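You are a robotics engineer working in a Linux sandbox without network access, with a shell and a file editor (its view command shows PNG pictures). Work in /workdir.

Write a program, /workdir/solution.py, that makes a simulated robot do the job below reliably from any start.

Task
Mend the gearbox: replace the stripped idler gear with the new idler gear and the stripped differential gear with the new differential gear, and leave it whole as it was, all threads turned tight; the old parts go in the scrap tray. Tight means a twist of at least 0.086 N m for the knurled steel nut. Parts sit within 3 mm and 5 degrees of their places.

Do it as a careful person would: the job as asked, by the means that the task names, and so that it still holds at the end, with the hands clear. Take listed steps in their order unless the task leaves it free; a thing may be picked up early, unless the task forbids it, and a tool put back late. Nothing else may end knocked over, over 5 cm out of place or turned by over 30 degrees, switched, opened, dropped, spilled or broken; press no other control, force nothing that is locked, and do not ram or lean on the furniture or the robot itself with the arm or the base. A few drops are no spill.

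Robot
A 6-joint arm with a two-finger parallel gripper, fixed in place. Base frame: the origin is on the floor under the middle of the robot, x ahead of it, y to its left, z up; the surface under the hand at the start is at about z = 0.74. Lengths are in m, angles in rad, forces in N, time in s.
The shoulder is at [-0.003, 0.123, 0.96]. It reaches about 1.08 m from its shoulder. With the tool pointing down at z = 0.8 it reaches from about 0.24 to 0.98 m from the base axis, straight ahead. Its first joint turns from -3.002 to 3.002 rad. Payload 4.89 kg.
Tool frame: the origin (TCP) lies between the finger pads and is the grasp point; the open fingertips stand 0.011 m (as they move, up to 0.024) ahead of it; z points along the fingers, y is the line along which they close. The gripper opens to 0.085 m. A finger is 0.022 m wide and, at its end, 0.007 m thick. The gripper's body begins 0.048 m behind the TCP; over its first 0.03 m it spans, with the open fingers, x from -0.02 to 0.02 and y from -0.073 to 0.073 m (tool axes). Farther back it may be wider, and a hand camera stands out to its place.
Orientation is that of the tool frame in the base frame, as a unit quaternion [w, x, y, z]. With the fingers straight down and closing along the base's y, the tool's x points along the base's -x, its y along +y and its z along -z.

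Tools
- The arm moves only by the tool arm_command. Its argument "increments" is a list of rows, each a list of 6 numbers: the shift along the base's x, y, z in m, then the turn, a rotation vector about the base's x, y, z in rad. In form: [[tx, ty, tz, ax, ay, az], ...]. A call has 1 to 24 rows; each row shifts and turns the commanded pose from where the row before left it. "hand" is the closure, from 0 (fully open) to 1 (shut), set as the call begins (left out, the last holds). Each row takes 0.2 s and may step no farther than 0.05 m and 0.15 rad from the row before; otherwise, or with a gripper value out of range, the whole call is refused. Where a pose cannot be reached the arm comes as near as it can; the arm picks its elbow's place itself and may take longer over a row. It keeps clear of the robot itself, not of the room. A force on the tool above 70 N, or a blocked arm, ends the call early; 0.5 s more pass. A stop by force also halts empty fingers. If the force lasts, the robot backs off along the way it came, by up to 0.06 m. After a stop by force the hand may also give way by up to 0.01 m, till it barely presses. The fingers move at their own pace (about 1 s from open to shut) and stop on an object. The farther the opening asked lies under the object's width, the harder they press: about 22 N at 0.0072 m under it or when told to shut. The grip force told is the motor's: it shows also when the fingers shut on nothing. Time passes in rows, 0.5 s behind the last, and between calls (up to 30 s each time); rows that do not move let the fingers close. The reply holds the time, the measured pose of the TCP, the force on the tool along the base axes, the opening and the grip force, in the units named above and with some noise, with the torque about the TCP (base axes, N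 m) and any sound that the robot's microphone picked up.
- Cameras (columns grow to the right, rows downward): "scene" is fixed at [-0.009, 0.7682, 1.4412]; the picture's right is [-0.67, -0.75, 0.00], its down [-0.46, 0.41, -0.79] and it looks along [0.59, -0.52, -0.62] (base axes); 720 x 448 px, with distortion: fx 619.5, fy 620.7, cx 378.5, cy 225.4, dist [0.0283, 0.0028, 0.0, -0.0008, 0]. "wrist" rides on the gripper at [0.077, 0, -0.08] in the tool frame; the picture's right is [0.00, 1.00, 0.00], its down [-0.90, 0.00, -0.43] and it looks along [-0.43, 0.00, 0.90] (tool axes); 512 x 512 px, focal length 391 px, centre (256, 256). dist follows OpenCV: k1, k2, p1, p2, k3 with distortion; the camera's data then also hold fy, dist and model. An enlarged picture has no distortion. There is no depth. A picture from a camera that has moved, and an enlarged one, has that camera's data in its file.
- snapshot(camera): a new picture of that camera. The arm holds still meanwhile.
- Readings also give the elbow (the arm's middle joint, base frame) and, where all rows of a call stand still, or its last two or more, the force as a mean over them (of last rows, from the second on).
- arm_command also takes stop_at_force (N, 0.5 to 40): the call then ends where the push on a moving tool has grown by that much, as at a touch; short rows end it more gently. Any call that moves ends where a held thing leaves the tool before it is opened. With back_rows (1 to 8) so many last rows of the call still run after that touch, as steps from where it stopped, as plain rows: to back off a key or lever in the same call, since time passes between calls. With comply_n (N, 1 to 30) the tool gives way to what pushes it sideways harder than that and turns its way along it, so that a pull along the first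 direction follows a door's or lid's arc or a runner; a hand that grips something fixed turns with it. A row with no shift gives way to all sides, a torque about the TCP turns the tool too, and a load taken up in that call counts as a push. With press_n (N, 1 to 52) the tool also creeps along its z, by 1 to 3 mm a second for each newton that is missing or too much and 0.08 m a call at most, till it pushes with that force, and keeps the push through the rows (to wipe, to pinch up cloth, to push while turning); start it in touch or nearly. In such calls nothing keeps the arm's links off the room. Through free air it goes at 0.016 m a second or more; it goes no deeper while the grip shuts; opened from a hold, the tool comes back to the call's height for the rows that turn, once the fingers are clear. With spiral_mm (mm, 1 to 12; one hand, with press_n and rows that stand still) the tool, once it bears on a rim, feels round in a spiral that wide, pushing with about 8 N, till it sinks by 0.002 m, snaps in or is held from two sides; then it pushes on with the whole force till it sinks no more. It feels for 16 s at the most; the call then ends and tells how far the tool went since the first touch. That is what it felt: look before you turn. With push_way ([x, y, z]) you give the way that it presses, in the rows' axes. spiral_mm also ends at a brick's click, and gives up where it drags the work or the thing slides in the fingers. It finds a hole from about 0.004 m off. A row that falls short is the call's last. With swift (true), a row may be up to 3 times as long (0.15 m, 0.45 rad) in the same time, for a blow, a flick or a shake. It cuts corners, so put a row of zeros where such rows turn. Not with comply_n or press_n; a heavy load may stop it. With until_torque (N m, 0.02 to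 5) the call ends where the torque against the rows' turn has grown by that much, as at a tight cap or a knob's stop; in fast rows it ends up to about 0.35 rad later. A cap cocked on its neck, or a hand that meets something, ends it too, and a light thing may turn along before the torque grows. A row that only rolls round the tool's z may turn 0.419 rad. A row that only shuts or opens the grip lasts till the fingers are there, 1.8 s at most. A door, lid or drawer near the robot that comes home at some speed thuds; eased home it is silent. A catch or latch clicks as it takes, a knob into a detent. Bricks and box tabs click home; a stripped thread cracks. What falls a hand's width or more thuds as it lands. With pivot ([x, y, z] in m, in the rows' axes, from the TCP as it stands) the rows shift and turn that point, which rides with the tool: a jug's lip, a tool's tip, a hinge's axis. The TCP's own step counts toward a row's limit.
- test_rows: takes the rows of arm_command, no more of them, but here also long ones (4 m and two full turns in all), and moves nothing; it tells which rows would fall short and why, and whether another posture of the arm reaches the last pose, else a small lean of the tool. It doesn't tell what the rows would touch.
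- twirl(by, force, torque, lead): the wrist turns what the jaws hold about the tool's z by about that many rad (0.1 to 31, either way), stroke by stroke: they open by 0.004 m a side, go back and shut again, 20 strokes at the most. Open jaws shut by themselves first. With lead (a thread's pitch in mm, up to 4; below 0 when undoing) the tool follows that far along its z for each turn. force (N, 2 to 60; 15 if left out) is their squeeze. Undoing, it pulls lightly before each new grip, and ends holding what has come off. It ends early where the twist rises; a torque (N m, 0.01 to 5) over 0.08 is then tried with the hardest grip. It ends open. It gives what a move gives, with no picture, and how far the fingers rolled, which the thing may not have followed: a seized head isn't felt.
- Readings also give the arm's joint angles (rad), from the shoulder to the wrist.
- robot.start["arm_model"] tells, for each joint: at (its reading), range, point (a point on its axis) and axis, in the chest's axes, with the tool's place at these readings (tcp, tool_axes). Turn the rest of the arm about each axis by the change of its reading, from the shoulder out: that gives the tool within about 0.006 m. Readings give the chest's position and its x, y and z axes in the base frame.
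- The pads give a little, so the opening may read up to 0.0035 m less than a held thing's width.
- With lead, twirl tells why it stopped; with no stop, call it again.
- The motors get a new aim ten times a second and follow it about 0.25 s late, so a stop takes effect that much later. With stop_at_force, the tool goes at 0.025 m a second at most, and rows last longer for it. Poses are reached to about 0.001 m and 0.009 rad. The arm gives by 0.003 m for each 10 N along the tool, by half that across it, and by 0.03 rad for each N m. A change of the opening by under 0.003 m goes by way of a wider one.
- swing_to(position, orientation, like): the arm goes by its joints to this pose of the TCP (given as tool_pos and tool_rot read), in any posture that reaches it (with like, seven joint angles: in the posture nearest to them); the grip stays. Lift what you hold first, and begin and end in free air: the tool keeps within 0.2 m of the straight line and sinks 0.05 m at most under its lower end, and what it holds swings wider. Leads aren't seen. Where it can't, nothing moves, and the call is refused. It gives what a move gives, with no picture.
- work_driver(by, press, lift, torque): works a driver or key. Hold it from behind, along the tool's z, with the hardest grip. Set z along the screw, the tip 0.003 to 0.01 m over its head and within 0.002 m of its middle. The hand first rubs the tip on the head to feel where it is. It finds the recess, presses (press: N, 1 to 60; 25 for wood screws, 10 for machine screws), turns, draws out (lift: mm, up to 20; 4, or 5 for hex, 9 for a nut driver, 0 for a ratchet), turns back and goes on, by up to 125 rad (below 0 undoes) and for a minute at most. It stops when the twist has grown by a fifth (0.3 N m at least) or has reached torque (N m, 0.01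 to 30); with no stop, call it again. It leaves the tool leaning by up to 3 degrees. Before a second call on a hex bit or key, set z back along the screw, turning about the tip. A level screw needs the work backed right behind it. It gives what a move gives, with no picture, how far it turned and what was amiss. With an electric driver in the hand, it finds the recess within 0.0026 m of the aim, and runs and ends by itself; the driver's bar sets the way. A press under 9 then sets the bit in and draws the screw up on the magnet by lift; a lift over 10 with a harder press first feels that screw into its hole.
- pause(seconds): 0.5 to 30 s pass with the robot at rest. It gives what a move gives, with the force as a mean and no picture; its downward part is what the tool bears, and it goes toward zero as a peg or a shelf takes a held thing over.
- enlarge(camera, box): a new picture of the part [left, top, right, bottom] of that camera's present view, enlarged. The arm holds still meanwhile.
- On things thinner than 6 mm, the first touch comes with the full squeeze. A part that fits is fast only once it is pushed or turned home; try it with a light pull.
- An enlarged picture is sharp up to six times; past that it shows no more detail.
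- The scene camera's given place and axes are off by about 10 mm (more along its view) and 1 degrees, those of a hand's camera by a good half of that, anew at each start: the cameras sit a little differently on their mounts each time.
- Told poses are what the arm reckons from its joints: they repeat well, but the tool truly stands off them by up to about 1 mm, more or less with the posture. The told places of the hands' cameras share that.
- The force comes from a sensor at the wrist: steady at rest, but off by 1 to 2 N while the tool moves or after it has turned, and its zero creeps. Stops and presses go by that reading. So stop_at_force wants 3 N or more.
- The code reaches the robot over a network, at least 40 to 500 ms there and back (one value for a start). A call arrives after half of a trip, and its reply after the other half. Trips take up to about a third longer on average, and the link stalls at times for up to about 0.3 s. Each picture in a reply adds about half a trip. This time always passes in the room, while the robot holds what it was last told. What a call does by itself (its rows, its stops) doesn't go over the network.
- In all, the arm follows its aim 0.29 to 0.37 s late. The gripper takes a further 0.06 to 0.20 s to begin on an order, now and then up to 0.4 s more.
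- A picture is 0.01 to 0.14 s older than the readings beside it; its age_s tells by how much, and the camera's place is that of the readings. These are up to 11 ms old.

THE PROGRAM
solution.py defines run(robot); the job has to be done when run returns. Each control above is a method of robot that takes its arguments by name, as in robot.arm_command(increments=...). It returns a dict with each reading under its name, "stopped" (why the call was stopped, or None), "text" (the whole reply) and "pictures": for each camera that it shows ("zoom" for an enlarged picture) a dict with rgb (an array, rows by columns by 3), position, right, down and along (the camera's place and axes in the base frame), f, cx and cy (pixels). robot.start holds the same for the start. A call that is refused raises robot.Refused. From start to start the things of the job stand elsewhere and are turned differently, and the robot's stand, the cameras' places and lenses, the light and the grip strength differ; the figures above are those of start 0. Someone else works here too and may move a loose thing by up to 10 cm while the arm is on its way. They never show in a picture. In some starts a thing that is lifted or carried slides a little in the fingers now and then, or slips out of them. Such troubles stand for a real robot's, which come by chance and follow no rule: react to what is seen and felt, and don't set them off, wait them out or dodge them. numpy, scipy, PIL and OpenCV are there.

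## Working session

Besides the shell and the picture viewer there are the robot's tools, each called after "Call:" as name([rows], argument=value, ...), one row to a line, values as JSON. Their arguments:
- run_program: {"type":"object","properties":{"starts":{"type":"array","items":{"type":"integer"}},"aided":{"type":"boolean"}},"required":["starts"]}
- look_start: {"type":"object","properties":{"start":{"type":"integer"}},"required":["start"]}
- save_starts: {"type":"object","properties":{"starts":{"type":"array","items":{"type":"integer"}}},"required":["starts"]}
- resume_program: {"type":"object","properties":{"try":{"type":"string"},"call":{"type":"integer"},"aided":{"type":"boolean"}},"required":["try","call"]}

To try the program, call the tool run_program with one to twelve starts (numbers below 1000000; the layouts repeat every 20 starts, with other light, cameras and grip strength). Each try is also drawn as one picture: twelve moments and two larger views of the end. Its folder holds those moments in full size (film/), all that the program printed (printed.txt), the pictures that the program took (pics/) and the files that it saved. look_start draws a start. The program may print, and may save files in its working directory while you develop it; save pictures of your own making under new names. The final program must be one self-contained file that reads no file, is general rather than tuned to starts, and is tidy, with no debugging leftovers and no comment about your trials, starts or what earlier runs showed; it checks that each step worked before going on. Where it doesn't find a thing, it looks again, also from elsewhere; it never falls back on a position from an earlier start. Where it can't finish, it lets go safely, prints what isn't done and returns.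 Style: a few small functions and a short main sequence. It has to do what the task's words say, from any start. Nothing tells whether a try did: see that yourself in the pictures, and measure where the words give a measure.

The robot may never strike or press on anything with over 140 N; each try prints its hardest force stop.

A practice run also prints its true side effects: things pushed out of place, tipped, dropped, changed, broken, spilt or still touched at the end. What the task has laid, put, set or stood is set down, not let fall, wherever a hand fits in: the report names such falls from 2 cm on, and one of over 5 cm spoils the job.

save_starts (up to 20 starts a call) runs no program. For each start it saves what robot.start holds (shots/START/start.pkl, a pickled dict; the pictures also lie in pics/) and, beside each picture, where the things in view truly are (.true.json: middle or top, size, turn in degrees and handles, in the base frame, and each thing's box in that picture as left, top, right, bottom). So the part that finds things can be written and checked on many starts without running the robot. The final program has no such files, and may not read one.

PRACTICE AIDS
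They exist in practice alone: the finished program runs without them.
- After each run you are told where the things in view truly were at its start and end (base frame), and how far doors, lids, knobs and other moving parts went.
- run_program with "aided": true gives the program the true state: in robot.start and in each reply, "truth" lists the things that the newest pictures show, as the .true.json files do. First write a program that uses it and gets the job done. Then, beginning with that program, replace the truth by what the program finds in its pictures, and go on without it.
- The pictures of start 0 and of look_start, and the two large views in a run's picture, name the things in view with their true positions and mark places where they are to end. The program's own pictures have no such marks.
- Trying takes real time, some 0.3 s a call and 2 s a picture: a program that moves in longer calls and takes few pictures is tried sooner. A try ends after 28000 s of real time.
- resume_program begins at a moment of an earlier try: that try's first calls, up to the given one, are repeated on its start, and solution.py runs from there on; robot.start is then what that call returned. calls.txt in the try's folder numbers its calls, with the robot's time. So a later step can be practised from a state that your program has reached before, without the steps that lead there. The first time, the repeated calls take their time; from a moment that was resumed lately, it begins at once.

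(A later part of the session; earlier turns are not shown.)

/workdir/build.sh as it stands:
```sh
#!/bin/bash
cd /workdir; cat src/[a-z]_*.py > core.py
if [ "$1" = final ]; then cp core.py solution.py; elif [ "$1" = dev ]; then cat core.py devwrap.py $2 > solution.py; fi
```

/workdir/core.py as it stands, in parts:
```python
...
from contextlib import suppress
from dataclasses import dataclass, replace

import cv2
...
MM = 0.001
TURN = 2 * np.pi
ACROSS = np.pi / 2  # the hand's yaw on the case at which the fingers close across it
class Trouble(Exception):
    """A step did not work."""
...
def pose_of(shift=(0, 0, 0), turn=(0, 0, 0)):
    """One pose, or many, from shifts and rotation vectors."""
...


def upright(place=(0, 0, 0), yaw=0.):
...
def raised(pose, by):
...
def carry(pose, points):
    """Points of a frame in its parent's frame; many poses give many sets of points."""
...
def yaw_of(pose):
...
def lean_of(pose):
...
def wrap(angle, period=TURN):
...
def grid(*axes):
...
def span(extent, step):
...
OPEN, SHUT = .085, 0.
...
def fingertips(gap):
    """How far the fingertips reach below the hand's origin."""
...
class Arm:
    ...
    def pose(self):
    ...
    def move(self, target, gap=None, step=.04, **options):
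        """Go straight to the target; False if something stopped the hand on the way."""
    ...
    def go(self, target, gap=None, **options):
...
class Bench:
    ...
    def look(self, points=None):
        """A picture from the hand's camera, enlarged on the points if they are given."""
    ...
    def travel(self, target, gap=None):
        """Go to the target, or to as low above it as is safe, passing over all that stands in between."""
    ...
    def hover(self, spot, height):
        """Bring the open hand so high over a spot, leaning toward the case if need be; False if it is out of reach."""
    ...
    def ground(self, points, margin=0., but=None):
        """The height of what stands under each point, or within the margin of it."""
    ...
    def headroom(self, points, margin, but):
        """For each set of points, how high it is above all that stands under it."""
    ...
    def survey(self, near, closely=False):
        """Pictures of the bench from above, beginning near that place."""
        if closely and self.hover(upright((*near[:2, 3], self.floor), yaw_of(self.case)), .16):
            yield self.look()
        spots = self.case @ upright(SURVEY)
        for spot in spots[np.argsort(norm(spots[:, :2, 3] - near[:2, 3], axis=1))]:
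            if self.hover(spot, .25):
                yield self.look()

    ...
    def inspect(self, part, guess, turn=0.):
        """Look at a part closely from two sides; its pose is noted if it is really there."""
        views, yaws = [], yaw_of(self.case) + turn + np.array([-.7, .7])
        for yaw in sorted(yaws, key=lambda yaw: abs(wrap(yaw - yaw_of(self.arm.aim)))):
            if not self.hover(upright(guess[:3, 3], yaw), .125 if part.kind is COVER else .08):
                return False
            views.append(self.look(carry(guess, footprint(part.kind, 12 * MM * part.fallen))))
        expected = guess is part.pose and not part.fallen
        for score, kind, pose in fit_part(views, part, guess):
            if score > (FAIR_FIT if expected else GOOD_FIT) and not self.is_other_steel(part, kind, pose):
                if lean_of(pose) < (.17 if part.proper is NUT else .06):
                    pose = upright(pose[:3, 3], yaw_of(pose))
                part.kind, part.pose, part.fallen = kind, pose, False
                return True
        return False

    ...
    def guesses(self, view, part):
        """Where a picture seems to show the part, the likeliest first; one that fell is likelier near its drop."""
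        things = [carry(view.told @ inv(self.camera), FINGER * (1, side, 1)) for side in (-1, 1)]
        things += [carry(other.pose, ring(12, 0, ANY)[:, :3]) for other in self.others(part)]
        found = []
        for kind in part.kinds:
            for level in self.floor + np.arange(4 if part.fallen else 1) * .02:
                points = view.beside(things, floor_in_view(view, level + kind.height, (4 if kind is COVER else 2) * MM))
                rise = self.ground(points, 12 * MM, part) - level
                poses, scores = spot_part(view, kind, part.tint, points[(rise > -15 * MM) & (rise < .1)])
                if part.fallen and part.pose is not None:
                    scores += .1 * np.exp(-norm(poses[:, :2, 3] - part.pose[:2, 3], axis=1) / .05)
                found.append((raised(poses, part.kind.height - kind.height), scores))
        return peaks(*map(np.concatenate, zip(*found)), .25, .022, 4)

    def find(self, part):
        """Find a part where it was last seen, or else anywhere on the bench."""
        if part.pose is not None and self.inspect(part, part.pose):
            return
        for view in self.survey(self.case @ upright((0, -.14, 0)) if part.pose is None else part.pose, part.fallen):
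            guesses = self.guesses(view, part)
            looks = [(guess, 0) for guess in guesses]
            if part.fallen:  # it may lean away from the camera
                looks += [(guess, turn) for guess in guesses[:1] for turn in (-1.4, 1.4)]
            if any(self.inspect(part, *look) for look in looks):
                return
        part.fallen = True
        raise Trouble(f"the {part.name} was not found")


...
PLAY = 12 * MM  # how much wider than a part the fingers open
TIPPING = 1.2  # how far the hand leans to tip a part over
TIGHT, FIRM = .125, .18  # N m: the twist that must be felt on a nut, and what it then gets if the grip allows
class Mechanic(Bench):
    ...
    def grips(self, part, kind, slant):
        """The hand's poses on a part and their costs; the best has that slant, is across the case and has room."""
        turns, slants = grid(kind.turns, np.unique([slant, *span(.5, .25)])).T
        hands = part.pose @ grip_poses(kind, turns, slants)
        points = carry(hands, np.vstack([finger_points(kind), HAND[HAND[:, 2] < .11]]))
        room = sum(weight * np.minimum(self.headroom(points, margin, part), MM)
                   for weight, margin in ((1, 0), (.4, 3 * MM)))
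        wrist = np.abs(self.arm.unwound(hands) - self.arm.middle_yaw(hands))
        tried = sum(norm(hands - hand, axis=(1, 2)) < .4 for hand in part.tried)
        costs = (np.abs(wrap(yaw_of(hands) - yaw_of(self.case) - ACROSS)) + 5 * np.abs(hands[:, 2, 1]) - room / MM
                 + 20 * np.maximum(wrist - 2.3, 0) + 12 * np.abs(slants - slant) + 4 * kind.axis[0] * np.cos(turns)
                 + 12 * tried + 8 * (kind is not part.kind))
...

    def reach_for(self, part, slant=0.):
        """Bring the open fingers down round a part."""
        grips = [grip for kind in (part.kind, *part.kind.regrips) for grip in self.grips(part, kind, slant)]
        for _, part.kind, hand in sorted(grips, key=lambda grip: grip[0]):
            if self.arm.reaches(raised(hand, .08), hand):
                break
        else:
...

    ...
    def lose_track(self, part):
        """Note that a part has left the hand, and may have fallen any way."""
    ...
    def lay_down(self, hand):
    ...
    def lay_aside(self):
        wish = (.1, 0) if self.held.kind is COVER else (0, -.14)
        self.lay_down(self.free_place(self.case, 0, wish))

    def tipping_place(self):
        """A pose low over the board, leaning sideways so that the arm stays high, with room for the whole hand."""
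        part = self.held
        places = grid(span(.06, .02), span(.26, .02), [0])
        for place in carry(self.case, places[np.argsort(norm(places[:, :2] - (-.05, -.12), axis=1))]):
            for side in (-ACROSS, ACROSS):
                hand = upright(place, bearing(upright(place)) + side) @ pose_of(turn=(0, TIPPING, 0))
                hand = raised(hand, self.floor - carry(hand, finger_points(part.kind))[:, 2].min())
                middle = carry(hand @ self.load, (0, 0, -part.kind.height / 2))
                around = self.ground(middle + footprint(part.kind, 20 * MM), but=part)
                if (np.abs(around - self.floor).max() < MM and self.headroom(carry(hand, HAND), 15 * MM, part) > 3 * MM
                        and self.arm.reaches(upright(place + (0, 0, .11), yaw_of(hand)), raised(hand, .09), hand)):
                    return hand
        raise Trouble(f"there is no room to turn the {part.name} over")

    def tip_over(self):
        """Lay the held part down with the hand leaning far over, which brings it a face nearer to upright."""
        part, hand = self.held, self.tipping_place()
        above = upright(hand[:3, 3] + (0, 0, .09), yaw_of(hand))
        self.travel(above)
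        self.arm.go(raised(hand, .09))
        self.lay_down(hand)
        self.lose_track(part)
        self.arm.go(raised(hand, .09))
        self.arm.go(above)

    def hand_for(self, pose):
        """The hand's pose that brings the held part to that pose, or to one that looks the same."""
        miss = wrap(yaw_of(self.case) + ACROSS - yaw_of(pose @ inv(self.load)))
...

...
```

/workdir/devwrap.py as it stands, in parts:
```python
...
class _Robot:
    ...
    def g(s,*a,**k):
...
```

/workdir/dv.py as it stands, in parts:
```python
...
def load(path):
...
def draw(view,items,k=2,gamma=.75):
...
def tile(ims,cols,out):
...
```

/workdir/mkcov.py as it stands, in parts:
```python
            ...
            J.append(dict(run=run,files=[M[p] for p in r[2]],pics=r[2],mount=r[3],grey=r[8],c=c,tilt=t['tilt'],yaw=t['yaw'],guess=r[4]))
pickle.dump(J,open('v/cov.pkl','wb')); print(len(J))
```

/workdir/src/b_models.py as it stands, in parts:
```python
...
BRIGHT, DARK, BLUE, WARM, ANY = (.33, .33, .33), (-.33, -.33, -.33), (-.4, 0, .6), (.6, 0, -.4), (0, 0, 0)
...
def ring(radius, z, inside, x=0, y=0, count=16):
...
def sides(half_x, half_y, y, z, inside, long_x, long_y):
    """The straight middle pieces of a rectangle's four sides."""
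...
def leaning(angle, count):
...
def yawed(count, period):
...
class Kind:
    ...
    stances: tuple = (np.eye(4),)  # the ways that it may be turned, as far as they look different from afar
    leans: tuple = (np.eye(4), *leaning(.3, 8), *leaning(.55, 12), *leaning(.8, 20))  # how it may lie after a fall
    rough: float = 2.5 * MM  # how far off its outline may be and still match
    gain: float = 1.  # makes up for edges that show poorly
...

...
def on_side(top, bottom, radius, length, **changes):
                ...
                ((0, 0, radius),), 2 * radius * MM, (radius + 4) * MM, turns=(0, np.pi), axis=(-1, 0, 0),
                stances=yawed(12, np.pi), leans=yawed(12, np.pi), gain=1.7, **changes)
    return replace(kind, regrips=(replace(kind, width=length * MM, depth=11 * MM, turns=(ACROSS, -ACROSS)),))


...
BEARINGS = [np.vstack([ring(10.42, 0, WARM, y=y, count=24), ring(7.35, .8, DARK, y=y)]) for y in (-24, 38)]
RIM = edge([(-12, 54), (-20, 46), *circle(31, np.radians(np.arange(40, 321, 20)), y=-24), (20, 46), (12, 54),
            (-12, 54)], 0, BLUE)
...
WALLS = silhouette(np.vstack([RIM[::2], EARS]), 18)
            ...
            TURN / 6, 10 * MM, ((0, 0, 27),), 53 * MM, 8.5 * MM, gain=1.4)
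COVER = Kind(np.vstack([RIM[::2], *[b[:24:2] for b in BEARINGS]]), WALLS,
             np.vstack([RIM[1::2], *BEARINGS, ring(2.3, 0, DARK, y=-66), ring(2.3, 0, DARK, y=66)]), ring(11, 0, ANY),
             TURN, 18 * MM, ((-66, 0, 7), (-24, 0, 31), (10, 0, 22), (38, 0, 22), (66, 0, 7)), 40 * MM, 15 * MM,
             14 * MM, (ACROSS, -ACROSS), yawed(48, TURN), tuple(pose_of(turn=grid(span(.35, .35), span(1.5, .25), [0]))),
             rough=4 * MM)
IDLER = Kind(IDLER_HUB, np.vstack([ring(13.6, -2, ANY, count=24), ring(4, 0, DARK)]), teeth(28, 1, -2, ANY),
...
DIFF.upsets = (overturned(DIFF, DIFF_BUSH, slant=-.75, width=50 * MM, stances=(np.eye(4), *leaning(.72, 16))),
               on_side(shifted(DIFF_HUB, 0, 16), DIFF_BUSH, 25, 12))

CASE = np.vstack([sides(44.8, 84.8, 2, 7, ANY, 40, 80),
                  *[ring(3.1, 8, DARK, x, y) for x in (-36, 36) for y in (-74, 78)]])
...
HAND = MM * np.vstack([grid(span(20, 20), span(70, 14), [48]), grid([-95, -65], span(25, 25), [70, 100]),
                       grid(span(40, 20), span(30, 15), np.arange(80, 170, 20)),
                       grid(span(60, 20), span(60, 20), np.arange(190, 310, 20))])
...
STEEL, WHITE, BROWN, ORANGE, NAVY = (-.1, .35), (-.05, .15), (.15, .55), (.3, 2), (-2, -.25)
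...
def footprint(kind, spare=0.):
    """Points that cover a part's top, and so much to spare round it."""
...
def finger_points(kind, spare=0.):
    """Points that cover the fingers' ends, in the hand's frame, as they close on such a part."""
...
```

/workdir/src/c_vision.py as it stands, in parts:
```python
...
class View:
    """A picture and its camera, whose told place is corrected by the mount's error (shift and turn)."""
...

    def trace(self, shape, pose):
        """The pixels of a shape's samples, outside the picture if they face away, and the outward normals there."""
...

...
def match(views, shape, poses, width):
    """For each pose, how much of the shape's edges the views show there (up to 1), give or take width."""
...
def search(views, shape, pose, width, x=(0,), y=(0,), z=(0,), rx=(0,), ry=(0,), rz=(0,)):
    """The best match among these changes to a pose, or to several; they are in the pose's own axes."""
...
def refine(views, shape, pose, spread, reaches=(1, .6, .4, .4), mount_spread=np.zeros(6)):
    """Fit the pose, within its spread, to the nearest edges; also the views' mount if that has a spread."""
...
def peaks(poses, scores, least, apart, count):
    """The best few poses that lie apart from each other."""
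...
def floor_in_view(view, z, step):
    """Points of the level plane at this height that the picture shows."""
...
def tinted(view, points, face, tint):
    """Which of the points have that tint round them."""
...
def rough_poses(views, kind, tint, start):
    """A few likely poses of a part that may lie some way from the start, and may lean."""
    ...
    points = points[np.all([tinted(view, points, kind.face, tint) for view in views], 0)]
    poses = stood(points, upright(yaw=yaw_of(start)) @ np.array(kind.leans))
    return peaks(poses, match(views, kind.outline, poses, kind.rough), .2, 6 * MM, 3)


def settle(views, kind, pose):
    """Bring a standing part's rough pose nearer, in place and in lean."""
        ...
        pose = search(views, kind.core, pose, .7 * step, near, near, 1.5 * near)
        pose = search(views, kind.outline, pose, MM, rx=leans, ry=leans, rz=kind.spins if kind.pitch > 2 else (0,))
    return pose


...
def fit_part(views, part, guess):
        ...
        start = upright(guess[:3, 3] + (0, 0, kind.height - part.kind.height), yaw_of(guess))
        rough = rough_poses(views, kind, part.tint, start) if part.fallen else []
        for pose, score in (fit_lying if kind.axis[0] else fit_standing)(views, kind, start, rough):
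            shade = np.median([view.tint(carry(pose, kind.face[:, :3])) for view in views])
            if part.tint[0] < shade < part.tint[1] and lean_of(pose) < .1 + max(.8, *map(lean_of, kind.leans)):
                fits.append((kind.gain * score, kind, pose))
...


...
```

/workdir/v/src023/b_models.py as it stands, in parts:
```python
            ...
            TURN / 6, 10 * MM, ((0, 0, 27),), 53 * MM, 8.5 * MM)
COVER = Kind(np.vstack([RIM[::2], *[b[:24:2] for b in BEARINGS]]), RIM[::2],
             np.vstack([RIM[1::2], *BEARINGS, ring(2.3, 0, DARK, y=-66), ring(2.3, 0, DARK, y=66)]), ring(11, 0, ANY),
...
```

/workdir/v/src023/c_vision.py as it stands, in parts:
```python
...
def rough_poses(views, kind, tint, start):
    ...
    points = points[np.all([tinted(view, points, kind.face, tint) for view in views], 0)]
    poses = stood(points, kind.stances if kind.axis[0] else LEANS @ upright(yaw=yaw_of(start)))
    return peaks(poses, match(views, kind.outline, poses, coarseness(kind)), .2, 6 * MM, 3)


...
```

```bash
cat /tmp/bash_jobs.1000/2013385d7cad/stdout | awk '!($3==0 && NF==14 && ++n>6)' | cut -c1-120
```

```text
81
 0 9_start0      0 guess [-3 14 10]   -1 | 0.71 0.30 16.1s err [1 0 1] tilt 0 
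 1 9_start0      0 guess [ 0  0 10]    0 | 0.58 0.27 22.9s err [0 0 0] tilt 1 
 2 9_start1      0 guess [0 1 9]   -0 | 0.73 0.34 21.3s err [0 1 0] tilt 1 
 3 9_start11     9 guess [ 74  16 -16]    4 | 0.00 0.00  5.0s err [ 74  16 -25] tilt 0 MISS
 4 9_start11     9 guess [-2 -8 -5]   -3 | 0.65 0.30 24.9s err [ 0 -1 -1] tilt 8 
 5 9_start11     0 guess [0 0 8]   -0 | 0.68 0.33 22.2s err [0 0 0] tilt 0 
 6 9_start13     0 guess [ 1  0 10]   -0 | 0.70 0.29 16.2s err [1 0 0] tilt 1 
 7 9_start13     0 guess [ 0  1 10]   -0 | 0.58 0.29 21.2s err [0 0 0] tilt 1 
 8 9_start14    52 guess [-29  61 -17]    7 | 0.00 0.00  4.2s err [-29  61 -26] tilt 0 MISS
 9 9_start14    52 guess [ 0 -3  3]   15 | 0.71 0.06 22.6s err [1 0 0] tilt 52 
10 9_start14    52 guess [-6  5 23]   15 | 0.73 0.04 19.3s err [1 0 0] tilt 52 
11 9_start14    52 guess [ 13 -19 -17]   15 | 0.69 0.03 18.5s err [1 0 0] tilt 52 
12 9_start14    52 guess [  5   1 -17]    7 | 0.70 0.28 19.3s err [1 0 0] tilt 52 
13 9_start14    52 guess [  2 -39  23] -143 | 0.00 0.00 13.2s err [ 15 -43   9] tilt 28 MISS
14 9_start14    52 guess [-12 -51   3]  157 | 0.01 0.00 11.0s err [-22 -38   7] tilt 6 MISS
15 9_start14    52 guess [  6   3 -17]   15 | 0.72 0.27 17.5s err [1 0 0] tilt 52 
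16 9_start14    52 guess [-4  7  3]    7 | 0.73 0.28 21.9s err [1 0 1] tilt 52 
17 9_start14    52 guess [-5  3 23]    7 | 0.72 0.27 19.0s err [1 0 0] tilt 52 
18 9_start14    52 guess [  8 -45   3] -166 | 0.00 0.00 13.8s err [  7 -48   1] tilt 25 MISS
19 9_start14    52 guess [-1  3  3]    7 | 0.72 0.28 19.7s err [1 0 0] tilt 52 
20 9_start17   170 guess [31 50  4]   27 | 0.00 0.00  6.4s err [ 24  52 -14] tilt 180 MISS
21 9_start17   170 guess [-2  2  4]   -3 | 0.37 0.65 15.5s err [-1  1 -1] tilt 170 
22 9_start17   170 guess [ 1 10 24]   -3 | 0.38 0.67 19.6s err [ 0  1 -1] tilt 170 
23 9_start2     17 guess [-18  82 -25]    2 | 0.00 0.00  2.7s err [-18  82 -34] tilt 0 MISS
24 9_start2     17 guess [-1 -2  6]    2 | 0.79 0.39 25.1s err [-1  0 -1] tilt 16 
25 9_start2      0 guess [0 0 9]    1 | 0.73 0.32 17.6s err [-1  0  0] tilt 1 
26 9_start3      0 guess [-1 -1  9]    0 | 0.72 0.35 16.8s err [-1  0 -1] tilt 1 
27 9_start3      0 guess [0 0 9]    0 | 0.57 0.32 24.8s err [0 0 0] tilt 0 
28 9_start4      0 guess [1 0 9]   -0 | 0.72 0.32 20.8s err [0 1 0] tilt 0 
29 9_start4      0 guess [ 0 -1  9]   -0 | 0.57 0.32 27.1s err [0 0 0] tilt 0 
30 9_start6      0 guess [0 1 9]    0 | 0.71 0.30 19.9s err [0 1 0] tilt 0 
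31 9_start6      0 guess [0 0 9]    0 | 0.58 0.30 26.9s err [0 0 0] tilt 0 
32 9_start8      0 guess [0 1 9]   -0 | 0.71 0.30 21.8s err [1 0 0] tilt 1 
33 9_start8      0 guess [2 0 8]    0 | 0.59 0.31 26.3s err [ 1 -1 -1] tilt 1 
34 3_start0      0 guess [ 1 -1 10]   -0 | 0.73 0.32 18.3s err [ 1 -1  0] tilt 0 
35 3_start0      0 guess [-16  -3  10]    2 | 0.73 0.29 19.0s err [ 0 -1  1] tilt 0 
36 3_start10   120 guess [ 64  -5 -19]   10 | 0.00 0.00  4.2s err [ 64  -5 -28] tilt 0 MISS
37 3_start10   120 guess [-18  10   1] -163 | 0.00 0.15 20.6s err [  7   6 -24] tilt 119 MISS
38 3_start10   120 guess [-12  16 -19] -163 | 0.00 0.13 14.3s err [ 11  -3 -18] tilt 117 MISS
39 3_start10   120 guess [ 28 -12 -19]   18 | 0.05 0.06 16.9s err [ 8 -9 -8] tilt 124 MISS
40 3_start10   120 guess [-18  10   1] -163 | 0.02 0.12 19.3s err [  3   1 -21] tilt 109 MISS
41 3_start10   120 guess [-18  10   1] -163 | 0.00 0.00 19.1s err [ -1   1 -21] tilt 107 MISS
42 3_start10   120 guess [  2   6 -19] -170 | 0.00 0.00 19.9s err [ 12   0 -31] tilt 124 MISS
43 3_start10   120 guess [  2   6 -19] -170 | 0.00 0.00 17.5s err [ -1   0 -26] tilt 114 MISS
44 3_start10   120 guess [  2   6 -19] -170 | 0.00 0.00 16.8s err [ -3  19 -20] tilt 180 MISS
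45 3_start10   120 guess [ 17  -9 -19]   -5 | 0.02 0.24 19.9s err [  2   3 -17] tilt 123 MISS
46 3_start10   120 guess [  2 -12   1]   -5 | 0.00 0.00 24.1s err [  4  -1 -19] tilt 92 MISS
47 3_start10   120 guess [ 17  -9 -19]   -5 | 0.00 0.07 19.3s err [  0  -6 -13] tilt 125 MISS
48 3_start12     0 guess [ 0 -1  9]    0 | 0.73 0.34 20.2s err [ 0 -1  0] tilt 1 
49 3_start3      0 guess [0 0 9]    0 | 0.73 0.34 20.4s err [0 0 0] tilt 0 
50 3_start3    180 guess [ -8 102  37]  -11 | 0.00 0.00  2.9s err [ -8 102  28] tilt 0 MISS
51 3_start3    180 guess [3 4 9]    4 | 0.38 0.79 17.7s err [0 0 0] tilt 180 
52 3_start3    180 guess [-53   0   9]  161 | 0.07 0.16 10.3s err [-47  -1   0] tilt 180 MISS
53 3_start3    180 guess [ 0  0 10]    0 | 0.38 0.74 20.0s err [ 0  0 -1] tilt 180 
54 3_start3    180 guess [0 0 8]    0 | 0.38 0.74 18.8s err [0 1 0] tilt 180 
55 3_start3    180 guess [ 0 -1  9]    0 | 0.37 0.74 20.6s err [ 0 -1 -1] tilt 180 
56 3_start4      0 guess [0 0 8]    0 | 0.73 0.33 18.0s err [0 0 0] tilt 0 
57 3_start4     39 guess [-22 -24  15]   -1 | 0.44 0.27 15.2s err [ 1  0 -1] tilt 40 
58 3_start4     39 guess [  3   6 -13]   -1 | 0.53 0.34 18.0s err [1 0 0] tilt 39 
59 3_start4     39 guess [-8 -1  7]   -1 | 0.54 0.33 19.0s err [0 0 0] tilt 39 
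60 3_start4     39 guess [-18  -4  27]    7 | 0.05 0.03 17.5s err [ 3  2 -4] tilt 16 MISS
61 3_start4     39 guess [ 19 -10 -13]   -1 | 0.53 0.33 18.1s err [0 1 0] tilt 39 
62 3_start4     39 guess [  3   6 -13]   -1 | 0.66 0.37 19.0s err [0 0 0] tilt 39 
63 3_start4     39 guess [  3   6 -13]   -1 | 0.64 0.31 19.8s err [0 0 0] tilt 39 
64 3_start4     39 guess [  4   5 -13]   -1 | 0.56 0.33 19.1s err [0 0 0] tilt 39 
65 3_start4     39 guess [-7 -2  7]   -1 | 0.52 0.29 24.1s err [0 0 0] tilt 39 
66 3_start4     39 guess [-29  -3  47]  172 | 0.00 0.00 17.0s err [-2  3 13] tilt 121 MISS
67 3_start4     39 guess [-18   3  27]  172 | 0.01 0.00 21.5s err [-10   7   2] tilt 48 MISS
68 3_start4     39 guess [  4   5 -13]   -1 | 0.67 0.35 19.1s err [0 0 0] tilt 39 
69 3_start5      0 guess [1 1 9]    0 | 0.71 0.34 22.8s err [1 0 0] tilt 1 
70 3_start5    180 guess [-70  58  35]  -18 | 0.00 0.00  4.1s err [-70  58  26] tilt 0 MISS
71 3_start5    180 guess [-1  3  9]   -3 | 0.37 0.74 21.0s err [0 0 0] tilt 180 
72 3_start5    180 guess [-12  26  29]   -3 | 0.38 0.76 22.4s err [0 0 0] tilt 180 
73 3_start5    180 guess [ 0  0 10]    0 | 0.37 0.71 23.7s err [0 0 0] tilt 180 
74 3_start5    180 guess [0 0 9]   -0 | 0.36 0.71 21.7s err [0 0 0] tilt 180 
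75 3_start5    180 guess [ 0  0 10]    0 | 0.36 0.72 20.9s err [0 0 0] tilt 180 
76 3_start5    180 guess [36 53  9]  -11 | 0.00 0.00  7.3s err [36 53  0] tilt 0 MISS
77 3_start5    180 guess [1 1 9]    4 | 0.37 0.76 21.0s err [0 0 0] tilt 179 
78 3_start5    180 guess [-35 -35   9]  162 | 0.13 0.19  8.9s err [-33 -34   1] tilt 179 MISS
79 3_start7      0 guess [1 0 8]    0 | 0.73 0.31 18.8s err [ 0 -1  0] tilt 1 
80 3_start9      0 guess [0 0 9]   -0 | 0.70 0.33 15.2s err [ 0  0 -1] tilt 1 
54 of 81
```

```bash
cd /workdir && cat > t46.py <<'E'
from dv import *
S=pickle.load(open('v/cov.pkl','rb')); K=COVER.upsets[0]; ims=[]
for i in (37,39,45,46,47,42):
    s=S[i]; v=[View(load(f),s['mount'],s['grey']) for f in s['files']]
    p=upright(s['c'],np.radians(s['yaw']+90)); c=p@pose_of(turn=grid(span(.3,.05),[-1.05,1.05],[0]))@upright((0,0,.009))
    p=search(v,K.outline,c,.002,rz=span(.2,.04)); p,sc=refine(v,K.shape,p,(.003,.003,.003,.1,.1,.1),(2,1.5,1,.6))
    print(i,round(sc*K.gain,2),round(match(v,K.core,p[None],.0003)[0]*K.gain,2),match(v,K.outline,p[None],.004).round(2),Rot.from_matrix(p[:3,:3]).as_euler('ZXY',degrees=True).round(),((carry(p,(0,0,-.009))-s['c'])*1e3).round(),[tinted(w,p[None,:3,3],K.face,NAVY) for w in v])
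    ims+=[cv2.resize(draw(w,[(K.shape,p,(0,255,0))],k=1),(400,400),interpolation=cv2.INTER_AREA) for w in v]
tile(ims,4,'v/a.jpg')
E
python t46.py
```

```text
37 0.74 0.69 [0.37] [35. -9. 60.] [ 0. -1. -2.] [array([ True]), array([ True])]
39 0.69 0.65 [0.33] [35. -9. 60.] [-0. -1. -1.] [array([ True]), array([ True])]
45 0.73 0.69 [0.35] [35. -9. 60.] [-0. -1. -1.] [array([ True]), array([ True])]
46 0.68 0.66 [0.37] [35. -8. 60.] [ 0. -1. -2.] [array([ True]), array([ True])]
47 0.79 0.74 [0.39] [35. -9. 60.] [-0. -1. -0.] [array([ True]), array([ True])]
42 0.77 0.72 [0.37] [35. -9. 60.] [-0. -1. -1.] [array([ True]), array([ True])]
```

View /workdir/v/a.jpg

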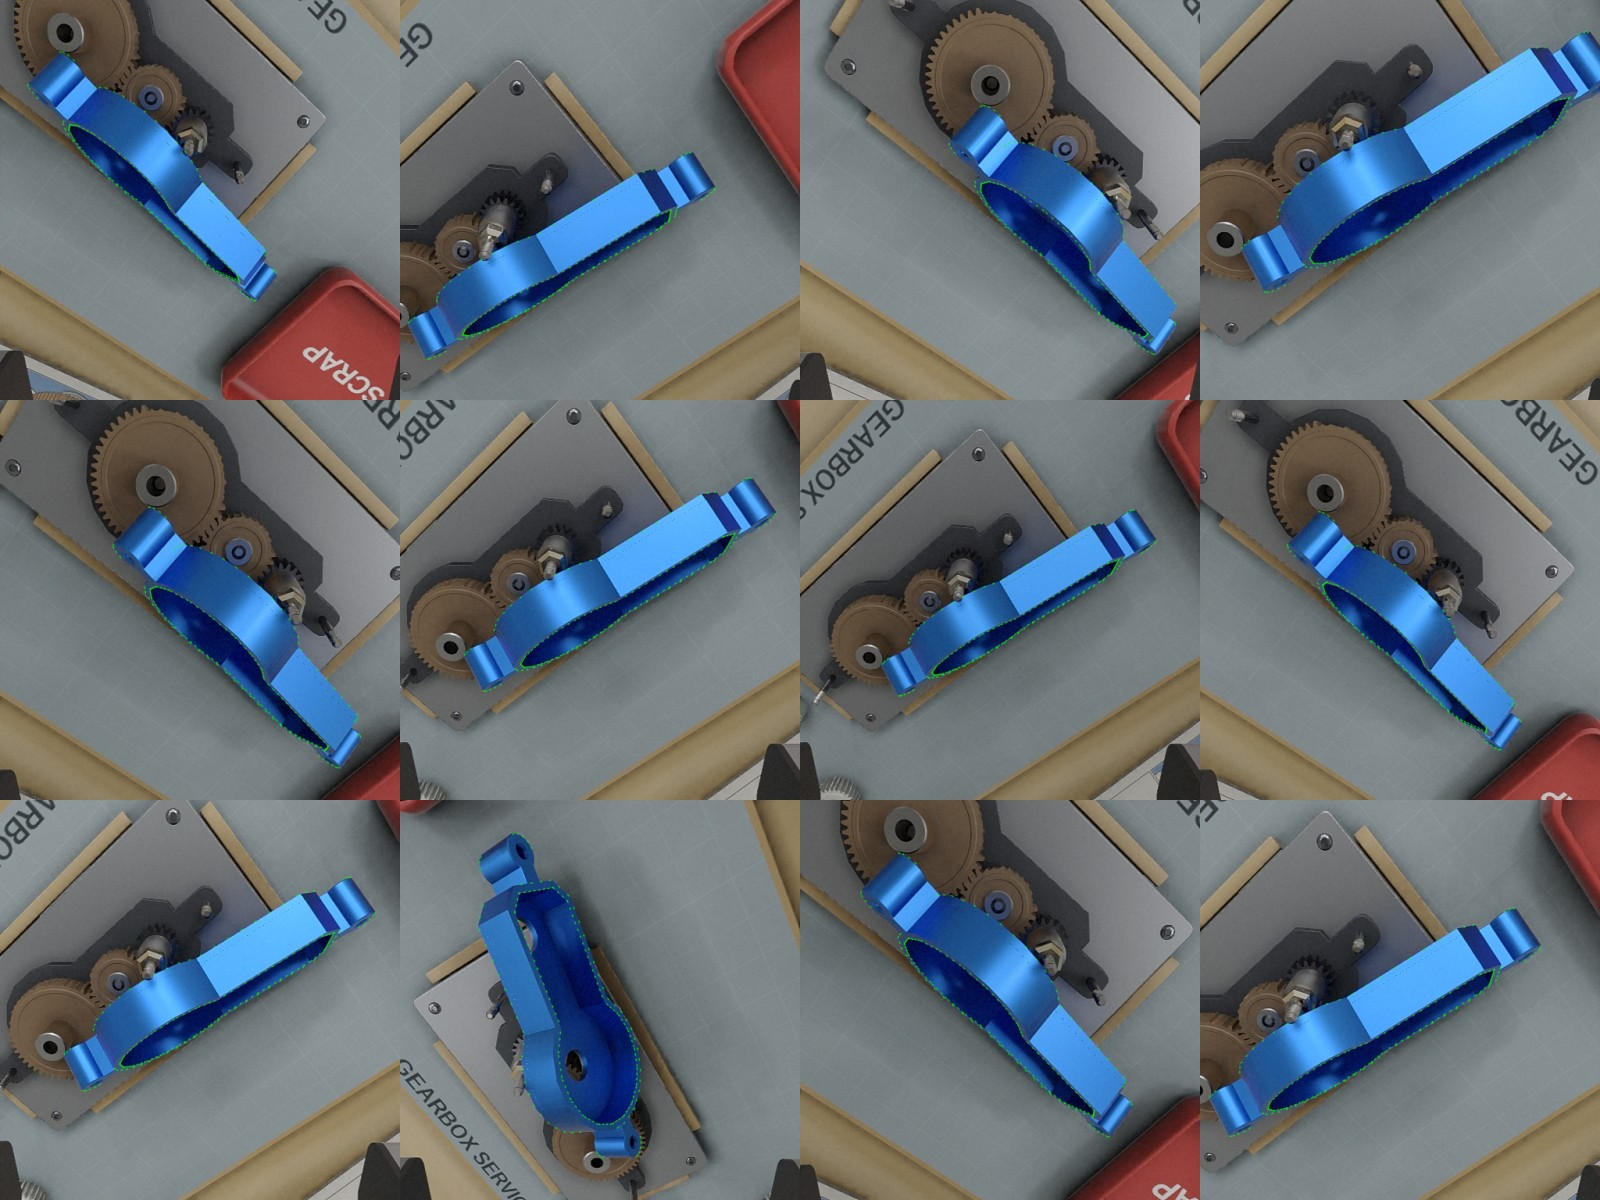

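```bash
cd /workdir && cat > t47.py <<'E'
from dv import *
import time,copy
from multiprocessing import Pool
cv2.setNumThreads(1)
S=pickle.load(open('v/cov.pkl','rb')); MODE=sys.argv[1]
def masked(v):
    w=copy.copy(v); w.blurred={}; r,g,b=v.rgb.transpose(2,0,1); m=((r-b)/(r+b+10)-v.grey<NAVY[1])
    w.rgb=np.where(m[...,None],np.float32([50,50,200]),np.float32([100,100,50])); return w
def rough(views,start):
    if 'm' in MODE: views=[masked(v) for v in views]
    out=[]
    for yaw in (0,np.pi):
        for roll in span(1.2,.6):
            p=start@upright((0,0,-.009),yaw)@pose_of(turn=(0,roll,0))@upright((0,0,.009))
            for reaches in ((20,15,10),(10,7,5),(4,3,2)):
                p,_=refine(views,WALLS,p,(.03,.03,.03,.4,.4,.4),reaches)
            out.append(p)
    out=np.array(out); sc=match(views,WALLS,out,.001); o=np.argsort(-sc); return out[o],sc[o]
def one(i):
    s=S[i]; v=[View(load(f),s['mount'],s['grey']) for f in s['files']]; g=s['guess']; t=time.time()
    P,sc=rough(v,g); err=norm(carry(P,[(0,0,-.009)])[:,0]-s['c'],axis=1)*1e3; tl=np.degrees([lean_of(p) for p in P]); ok=(err<4)&(np.minimum(abs(tl-s['tilt']),abs(180-tl-s['tilt']))<8)
    return f"{i:2} {s['run'][2:]:10} {s['tilt']:4.0f} guess {((g[:3,3]-s['c'])*1e3).round().astype(int)} {np.degrees(wrap(yaw_of(g)-np.radians(s['yaw']+90))):4.0f} {time.time()-t:.1f}s ranks {np.flatnonzero(ok)} {sc[:3].round(2)}",ok[0],ok[:3].any()
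I=[i for i,s in enumerate(S) if s['tilt']>5 and i not in(53,54,55,73,74,75,15,16,17,62,63,64)]
with Pool(2) as p: R=p.map(one,I,1)
for t,a,b in R:
    if not a and len(sys.argv)>2: print(t)
print(MODE,sum(r[1] for r in R),sum(r[2] for r in R),'of',len(R),R[5][0])
E
export OMP_NUM_THREADS=1 OPENBLAS_NUM_THREADS=1; time python t47.py r; python t47.py m v
```

```text
r 27 27 of 46 11 9_start14    52 guess [ 13 -19 -17]   15 1.4s ranks [0 1] [0.48 0.47 0.14]
 3 9_start11     9 guess [ 74  16 -16]    4 1.2s ranks [] [0.08 0.07 0.06]
 8 9_start14    52 guess [-29  61 -17]    7 0.8s ranks [] [0.1  0.07 0.01]
13 9_start14    52 guess [  2 -39  23] -143 0.8s ranks [] [0.18 0.18 0.13]
14 9_start14    52 guess [-12 -51   3]  157 1.1s ranks [] [0.18 0.18 0.13]
18 9_start14    52 guess [  8 -45   3] -166 0.9s ranks [] [0.19 0.19 0.12]
20 9_start17   170 guess [31 50  4]   27 1.0s ranks [] [0.11 0.11 0.1 ]
23 9_start2     17 guess [-18  82 -25]    2 1.3s ranks [] [0.07 0.06 0.02]
36 3_start10   120 guess [ 64  -5 -19]   10 0.6s ranks [] [-0. -0. -0.]
50 3_start3    180 guess [ -8 102  37]  -11 0.6s ranks [] [-0. -0. -0.]
52 3_start3    180 guess [-53   0   9]  161 0.8s ranks [] [0.18 0.18 0.18]
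57 3_start4     39 guess [-22 -24  15]   -1 1.0s ranks [] [0.3  0.28 0.2 ]
70 3_start5    180 guess [-70  58  35]  -18 0.7s ranks [] [-0. -0. -0.]
76 3_start5    180 guess [36 53  9]  -11 0.8s ranks [] [0.13 0.11 0.11]
78 3_start5    180 guess [-35 -35   9]  162 1.0s ranks [] [0.18 0.18 0.18]
m 32 32 of 46 11 9_start14    52 guess [ 13 -19 -17]   15 1.4s ranks [0 1] [0.52 0.52 0.28]
real	0m22.289s
user	0m38.404s
sys	0m4.349s
```

```bash
cd /workdir && cat > ed.py <<'E'
def sub(f,a,b,n=1):
    s=open(f).read(); assert s.count(a)==n,(f,a,s.count(a)); open(f,'w').write(s.replace(a,b))
A,B,C,D,E_,F,G=['src/'+n+'.py' for n in 'a_head b_models c_vision d_arm e_bench f_work g_job'.split()]
E
python - <<'E'
from ed import *
sub(B,'''    leans: tuple = (np.eye(4), *leaning(.3, 8), *leaning(.55, 12), *leaning(.8, 20))  # how it may lie after a fall
''','')
sub(B,'''leans=yawed(12, np.pi), ''','')
sub(B,'''for b in BEARINGS]]), WALLS,''','''for b in BEARINGS]]), RIM[::2],''')
sub(B,'''yawed(48, TURN), tuple(pose_of(turn=grid(span(.35, .35), span(1.5, .25), [0]))),
             rough=4 * MM)''','''yawed(48, TURN), rough=4 * MM)''')
sub(B,'''DIFF_BUSH, 25, 12))
''','''DIFF_BUSH, 25, 12))
LEANS = np.array([np.eye(4), *leaning(.3, 8), *leaning(.55, 12), *leaning(.8, 20)])
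''')
sub(C,'''upright(yaw=yaw_of(start)) @ np.array(kind.leans))''','''kind.stances if kind.axis[0] else LEANS @ upright(yaw=yaw_of(start)))''')
sub(C,''', rz=kind.spins if kind.pitch > 2 else (0,))''',')')
sub(C,'''lean_of(pose) < .1 + max(.8, *map(lean_of, kind.leans)):''','''(lean_of(pose) < .9 or part.proper is COVER):''')
sub(C,'''def settle(''','''def cover_poses(views, start):
    """The two likeliest poses of the cover near the start, rolled any way, from the bounds of what is blue."""
    views = [view.blue_only() for view in views]
    poses = (start @ upright(yaw=[0, np.pi])[:, None] @ pose_of(turn=grid([0], span(1.2, .6), [0]))).reshape(-1, 4, 4)
    for reaches in ((20, 15, 10), (10, 7, 5), (4, 3, 2)):
        poses = np.array([refine(views, WALLS, pose, (.03,) * 3 + (.4,) * 3, reaches)[0] for pose in poses])
    return peaks(poses, match(views, WALLS, poses, MM), .2, 3 * MM, 2)


def settle(''')
sub(C,'''        rough = rough_poses(views, kind, part.tint, start) if part.fallen else []
''','''        if part.proper is COVER:
            rough = cover_poses(views, start)
        else:
            rough = rough_poses(views, kind, part.tint, start) if part.fallen else []
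''')
sub(C,'''    def trace(self''','''    def blue_only(self):
        """The same view in two colours: blue, and all the rest."""
        view, red, blue = copy(self), self.rgb[..., :1], self.rgb[..., 2:]
        is_blue = (red - blue) / (red + blue + 10) - self.grey < NAVY[1]
        view.rgb, view.blurred = np.where(is_blue, (50, 50, 200), (100, 100, 50)).astype(np.float32), {}
        return view

    def trace(self''')
sub(A,'''from dataclasses import dataclass, replace
''','''from copy import copy
from dataclasses import dataclass, replace
from itertools import product
''')
E=E_
sub(E,'''        if closely and self.hover(upright((*near[:2, 3], self.floor), yaw_of(self.case)), .16):
            yield self.look()
''','''        for turn in (0, 1.5, -1.5) if closely else ():
            if self.hover(upright((*near[:2, 3], self.floor), yaw_of(self.case) + turn), .16):
                yield self.look()
''')
sub(E,'''"""Pictures of the bench from above, beginning near that place."""''','''"""Pictures of the bench from above, beginning near that place; closely, the first are from three sides."""''')
sub(E,'''            guesses = self.guesses(view, part)
            looks = [(guess, 0) for guess in guesses]
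            if part.fallen:  # it may lean away from the camera
                looks += [(guess, turn) for guess in guesses[:1] for turn in (-1.4, 1.4)]
            if any(self.inspect(part, *look) for look in looks):
''','''            turn = yaw_of(self.arm.aim) - yaw_of(self.case)
            if any(self.inspect(part, guess, turn) for guess in self.guesses(view, part)):
''')
sub(E,'.125 if part.kind is COVER else .08','.125 if part.proper is COVER else .08')
sub(E,'ring(12, 0, ANY)[:, :3]) for other','ring(6, 0, ANY)[:, :3]) for other')
sub(E,'''floor_in_view(view, level + kind.height, (4 if kind is COVER else 2) * MM))''','''floor_in_view(view, level + kind.height, max(kind.rough, 2 * MM)))''')
sub(E,'''zip(*found)), .25, .022, 4)''','''zip(*found)), .1 if part.proper is COVER else .25, .022, 4)''')
sub(F,'''self.held.kind is COVER else''','''self.held.proper is COVER else''')
sub(F,'''np.vstack([finger_points(kind), HAND[HAND[:, 2] < .11]]))''','''np.vstack([finger_points(kind), HAND[(HAND[:, 2] < .11) | ~HAND[:, :2].any(1)]]))''')
sub(F,'''        for _, part.kind, hand in sorted(grips, key=lambda grip: grip[0]):
            if''','''        grips.sort(key=lambda grip: grip[0])
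        if part.proper is COVER and abs(part.pose[2, 0]) > .3 and (part.tried or grips[0][0] > 12):
            self.topple(part)
            raise Trouble(f"the {part.name} stands on its edge")
        for _, part.kind, hand in grips:
            if''')
sub(F,'''    def reach_for(self''','''    def topple(self, part):
        """With shut fingers, push a leaning part away from what it leans on, at the highest point with a free way."""
        yaw = np.arctan2(*part.pose[1::-1, 2] * part.pose[2, 2])
        sweep = carry(upright(yaw=yaw), grid(span(.04, .005), [0], [0]))
        sweeps = carry(part.pose, footprint(part.kind, -8 * MM) - (0, 0, part.kind.height / 2))[:, None] + sweep
        tips = sweeps[np.argmax(sweeps[:, 0, 2] + (self.headroom(sweeps, 14 * MM, part) > 3 * MM))]
        yaw = yaw_of(self.case) + wrap(yaw - yaw_of(self.case), np.pi)
        start, end = upright(tips[[0, -1]] + (0, 0, fingertips(SHUT)), yaw)
        self.travel(raised(start, .04), SHUT)
        part.fallen, part.tried = True, []
        if self.arm.move(start, step=5 * MM, stop_at_force=5):
            self.arm.move(end, step=5 * MM, stop_at_force=5)

    def reach_for(self''')
s=open(F).read(); a=s.index('    def tipping_place'); b=s.index('    def hand_for')
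s=s[:a]+'''    def tipping_place(self):
        """A pose low over the board, leaning sideways so that the arm stays high, with room for the whole hand."""
        part = self.held
        places = grid(span(.1, .02), span(.26, .02), [0])
        places = places[np.argsort(norm(places[:, :2] - (-.05, -.12), axis=1))]
        for spare, place, side in product((20 * MM, 4 * MM), places, (-ACROSS, ACROSS)):
            hand = self.case @ upright(place, side) @ pose_of(turn=(0, TIPPING, 0))
            hand = raised(hand, self.floor - carry(hand, finger_points(part.kind))[:, 2].min())
            landing = upright(carry(hand @ self.load, (0, 0, -part.kind.height / 2)), yaw_of(self.case))
            around = self.ground(carry(landing, footprint(part.kind, spare)), but=part)
            high = raised(hand, TIPPING_HEIGHT)
            if (np.abs(around - self.floor).max() < MM and self.headroom(carry(hand, HAND), 15 * MM, part) > 3 * MM
                    and self.arm.reaches(upright(high[:3, 3], yaw_of(hand)), high, hand)):
                return hand
        raise Trouble(f"there is no room to turn the {part.name} over")

    def tip_over(self):
        """Lay the held part down with the hand leaning far over, which brings it a face nearer to upright."""
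        part, hand = self.held, self.tipping_place()
        high = raised(hand, TIPPING_HEIGHT)
        self.travel(upright(high[:3, 3], yaw_of(hand)))
        self.arm.go(high)
        self.lay_down(hand)
        self.lose_track(part)
        self.arm.go(high, step=.01)
        self.arm.go(upright(high[:3, 3], yaw_of(hand)))

'''+s[b:]
s=s.replace('''TIPPING = 1.2  # how far the hand leans to tip a part over''','''TIPPING, TIPPING_HEIGHT = 1.2, .15  # how far the hand leans to tip a part over, and how high up it does so''')
open(F,'w').write(s)
E
./build.sh; export OMP_NUM_THREADS=1 OPENBLAS_NUM_THREADS=1; time python t45.py $(seq 0 4) 9 11 21 24 27 $(seq 35 47) 51 $(seq 56 61) 66 67 71 72 | cut -c1-120; cat fake.py | head -60; cat t31.py
```

```text
 0 9_start0      0 guess [-3 14 10]   -1 | 0.72 0.30  4.4s err [1 0 1] tilt 0 
 1 9_start0      0 guess [ 0  0 10]    0 | 0.58 0.27  4.9s err [0 0 0] tilt 1 
 2 9_start1      0 guess [0 1 9]   -0 | 0.73 0.34  3.8s err [0 1 0] tilt 1 
 3 9_start11     9 guess [ 74  16 -16]    4 | 0.00 0.00  4.2s err [ 74  16 -25] tilt 0 MISS
 4 9_start11     9 guess [-2 -8 -5]   -3 | 0.65 0.30  4.1s err [ 0 -1 -1] tilt 8 
 9 9_start14    52 guess [ 0 -3  3]   15 | 0.71 0.28  3.8s err [1 0 0] tilt 52 
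11 9_start14    52 guess [ 13 -19 -17]   15 | 0.69 0.26  4.1s err [1 0 0] tilt 52 
21 9_start17   170 guess [-2  2  4]   -3 | 0.37 0.65  2.9s err [ 0  1 -1] tilt 170 
24 9_start2     17 guess [-1 -2  6]    2 | 0.79 0.39  3.4s err [-1  0 -1] tilt 16 
27 9_start3      0 guess [0 0 9]    0 | 0.57 0.32  3.6s err [0 0 0] tilt 0 
35 3_start0      0 guess [-16  -3  10]    2 | 0.73 0.29  4.0s err [ 0 -1  1] tilt 0 
36 3_start10   120 guess [ 64  -5 -19]   10 | 0.00 0.00  3.1s err [ 64  -5 -28] tilt 0 MISS
37 3_start10   120 guess [-18  10   1] -163 | 0.09 0.02  4.4s err [ 1 -5  0] tilt 58 MISS
38 3_start10   120 guess [-12  16 -19] -163 | 0.07 0.00  4.5s err [-1 -4  2] tilt 57 MISS
39 3_start10   120 guess [ 28 -12 -19]   18 | 0.06 0.56  3.9s err [ 0 -1 -2] tilt 121 
40 3_start10   120 guess [-18  10   1] -163 | 0.06 0.34  4.2s err [ 0 -2 -1] tilt 123 LOW
41 3_start10   120 guess [-18  10   1] -163 | 0.02 0.29  3.3s err [-1 -2 -1] tilt 123 LOW
42 3_start10   120 guess [  2   6 -19] -170 | 0.06 0.74  3.0s err [ 0 -1 -1] tilt 119 
43 3_start10   120 guess [  2   6 -19] -170 | 0.04 0.33  3.2s err [-1 -1 -1] tilt 123 LOW
44 3_start10   120 guess [  2   6 -19] -170 | 0.01 0.68  3.5s err [ 0 -1 -1] tilt 120 
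45 3_start10   120 guess [ 17  -9 -19]   -5 | 0.05 0.71  3.2s err [ 0 -1 -1] tilt 119 
46 3_start10   120 guess [  2 -12   1]   -5 | 0.09 0.00  3.1s err [ 1 -5  0] tilt 56 MISS
47 3_start10   120 guess [ 17  -9 -19]   -5 | 0.01 0.32  3.2s err [-1 -1 -1] tilt 123 LOW
51 3_start3    180 guess [3 4 9]    4 | 0.38 0.79  2.6s err [0 0 0] tilt 180 
56 3_start4      0 guess [0 0 8]    0 | 0.73 0.33  3.0s err [0 0 0] tilt 0 
57 3_start4     39 guess [-22 -24  15]   -1 | 0.07 0.00  3.3s err [  1   4 -19] tilt 82 MISS
58 3_start4     39 guess [  3   6 -13]   -1 | 0.53 0.34  2.9s err [1 0 0] tilt 39 
59 3_start4     39 guess [-8 -1  7]   -1 | 0.54 0.33  2.9s err [0 0 0] tilt 39 
60 3_start4     39 guess [-18  -4  27]    7 | 0.52 0.32  3.2s err [ 0  0 -1] tilt 39 
61 3_start4     39 guess [ 19 -10 -13]   -1 | 0.53 0.30  3.2s err [0 1 0] tilt 39 
66 3_start4     39 guess [-29  -3  47]  172 | 0.53 0.35  3.7s err [ 1  0 -1] tilt 39 
67 3_start4     39 guess [-18   3  27]  172 | 0.56 0.33  3.2s err [1 1 0] tilt 39 
71 3_start5    180 guess [-1  3  9]   -3 | 0.37 0.74  2.8s err [0 0 0] tilt 180 
72 3_start5    180 guess [-12  26  29]   -3 | 0.38 0.77  3.0s err [0 0 0] tilt 180 
24 of 34
import pickle,sys
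from dv import *
import core
class Fake:
    class Refused(Exception): pass
    def __init__(s,n):
        s.start=pickle.load(open(f'shots/{n}/start.pkl','rb')); s.p=np.array(s.start['tool_pos']); s.R=Rot.from_quat(np.roll(s.start['tool_rot'],-1)); s.gap=.085; s.width=0; s.verbose=True
    def reply(s,stop=None):
        return dict(tool_pos=s.p.tolist(),tool_rot=np.roll(s.R.as_quat(),1).tolist(),finger_gap=s.gap,stopped=stop,text='',**{'joint angles':[np.arctan2(s.p[1],s.p[0])-.19]})
    def arm_command(s,increments,hand=None,stop_at_force=None,**k):
        assert len(increments)<=24
        for r in increments:
            assert norm(r[:3])<=.05 and (norm(r[3:])<=.15 or (norm(r[:5])<1e-9 and abs(r[5])<.419)),r
            s.p=s.p+r[:3]; s.R=Rot.from_rotvec(r[3:])*s.R
        if hand is not None: s.gap=max(np.interp(hand,CLOSURES[::-1],GAPS[::-1]),s.width-MM)
        r=s.reply('touch' if stop_at_force==3.5 else None)
        if s.verbose:
            a=Arm.__new__(Arm); a.reading=r; p=inv(s.case)@a.pose
            print(len(increments),(p[:3,3]*1e3).round(1),'yaw %.0f lean %.0f'%(np.degrees(yaw_of(p)),np.degrees(lean_of(p))),hand,stop_at_force)
        return r
    def test_rows(s,increments): assert len(increments)<=24; return dict(text='fine')
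def setup(n):
    r=Fake(n); top_nut = make_part("spur gear's nut", NUT, STEEL, 38, 68, 67); spur = make_part("spur gear", SPUR, ORANGE, 38, 56, 67)
    nuts = [make_part("cover's nut", NUT, STEEL, y, 44, 43) for y in (-66, 66)]; cover = make_part("cover", COVER, NAVY, 0, 32, 67)
    old = [make_part("stripped idler gear", IDLER, BROWN, 15, 28, 27), make_part("stripped differential gear", DIFF, BROWN, -24, 42, 27)]
    new = [Part(gear.name.replace("stripped", "new"), gear.kind, WHITE, gear.seat, gear.pin_top) for gear in old]
    m = Mechanic(r, [top_nut, spur, *nuts, cover] + old + new); m.set_case(box0(n)); r.case=m.case; m.tray=m.case@upright((.06,.212,0))
    return r,m
if __name__=='__main__':
    for n in (10,11):
        r,m=setup(n); r.verbose=False; m.hover(m.case,.2); r.verbose=n==10
        nut=m.parts[0]; nut.mounted=False; nut.kind=NUT.upsets[n-10]; nut.pose=m.case@upright((.02,-.14,nut.kind.height),1); r.width=.018
        m.pick_up(nut,nut.kind.slant); print('axis',m.load[0,:3]@nut.kind.axis); r.verbose=True; m.tip_over(); print(inv(m.case)@nut.pose)
        r.verbose=False; nut.kind=NUT; m.pick_up(nut); m.lay_aside()
        for p in m.parts[1:7]:
            r.width=p.kind.width; m.pick_up(p); r.verbose=p.kind is COVER and n==10
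            m.lay_aside() if 'stripped' not in p.name else m.lay_down(m.free_place(m.tray, TRAY_FLOOR, (0, .03 if p.kind is IDLER else -.02)))
            r.verbose=False; print(p.name,((inv(m.case)@p.pose)[:3,3]*1e3).round(),np.degrees(yaw_of(inv(m.case)@p.pose)).round())
# smoke test of find/inspect/guesses on recorded pictures
import fake
from dv import *
r,m=fake.setup(1); run='019_start1'; M=picmap(run); R=[x for x in recs(run) if x[2]==[460,463]][0]
m.mount,m.grey=R[3],R[8]; r.verbose=False; q=[460,463]*9
m.look=lambda pts=None: View(load(M[q.pop(0)]),m.mount,m.grey)
p=m.parts[6]; p.mounted=False; p.fallen=True; p.pose=R[4]; m.find(p); print(p.kind.axis,lean_of(p.pose)); r.width=.05; r.verbose=True
m.pick_up(p); m.lay_down(m.free_place(m.tray, TRAY_FLOOR, (0,-.02)))
p.fallen=True; print([g[:3,3] for g in m.guesses(m.look(),p)])
real	1m1.575s
user	1m54.497s
sys	0m6.168s
```

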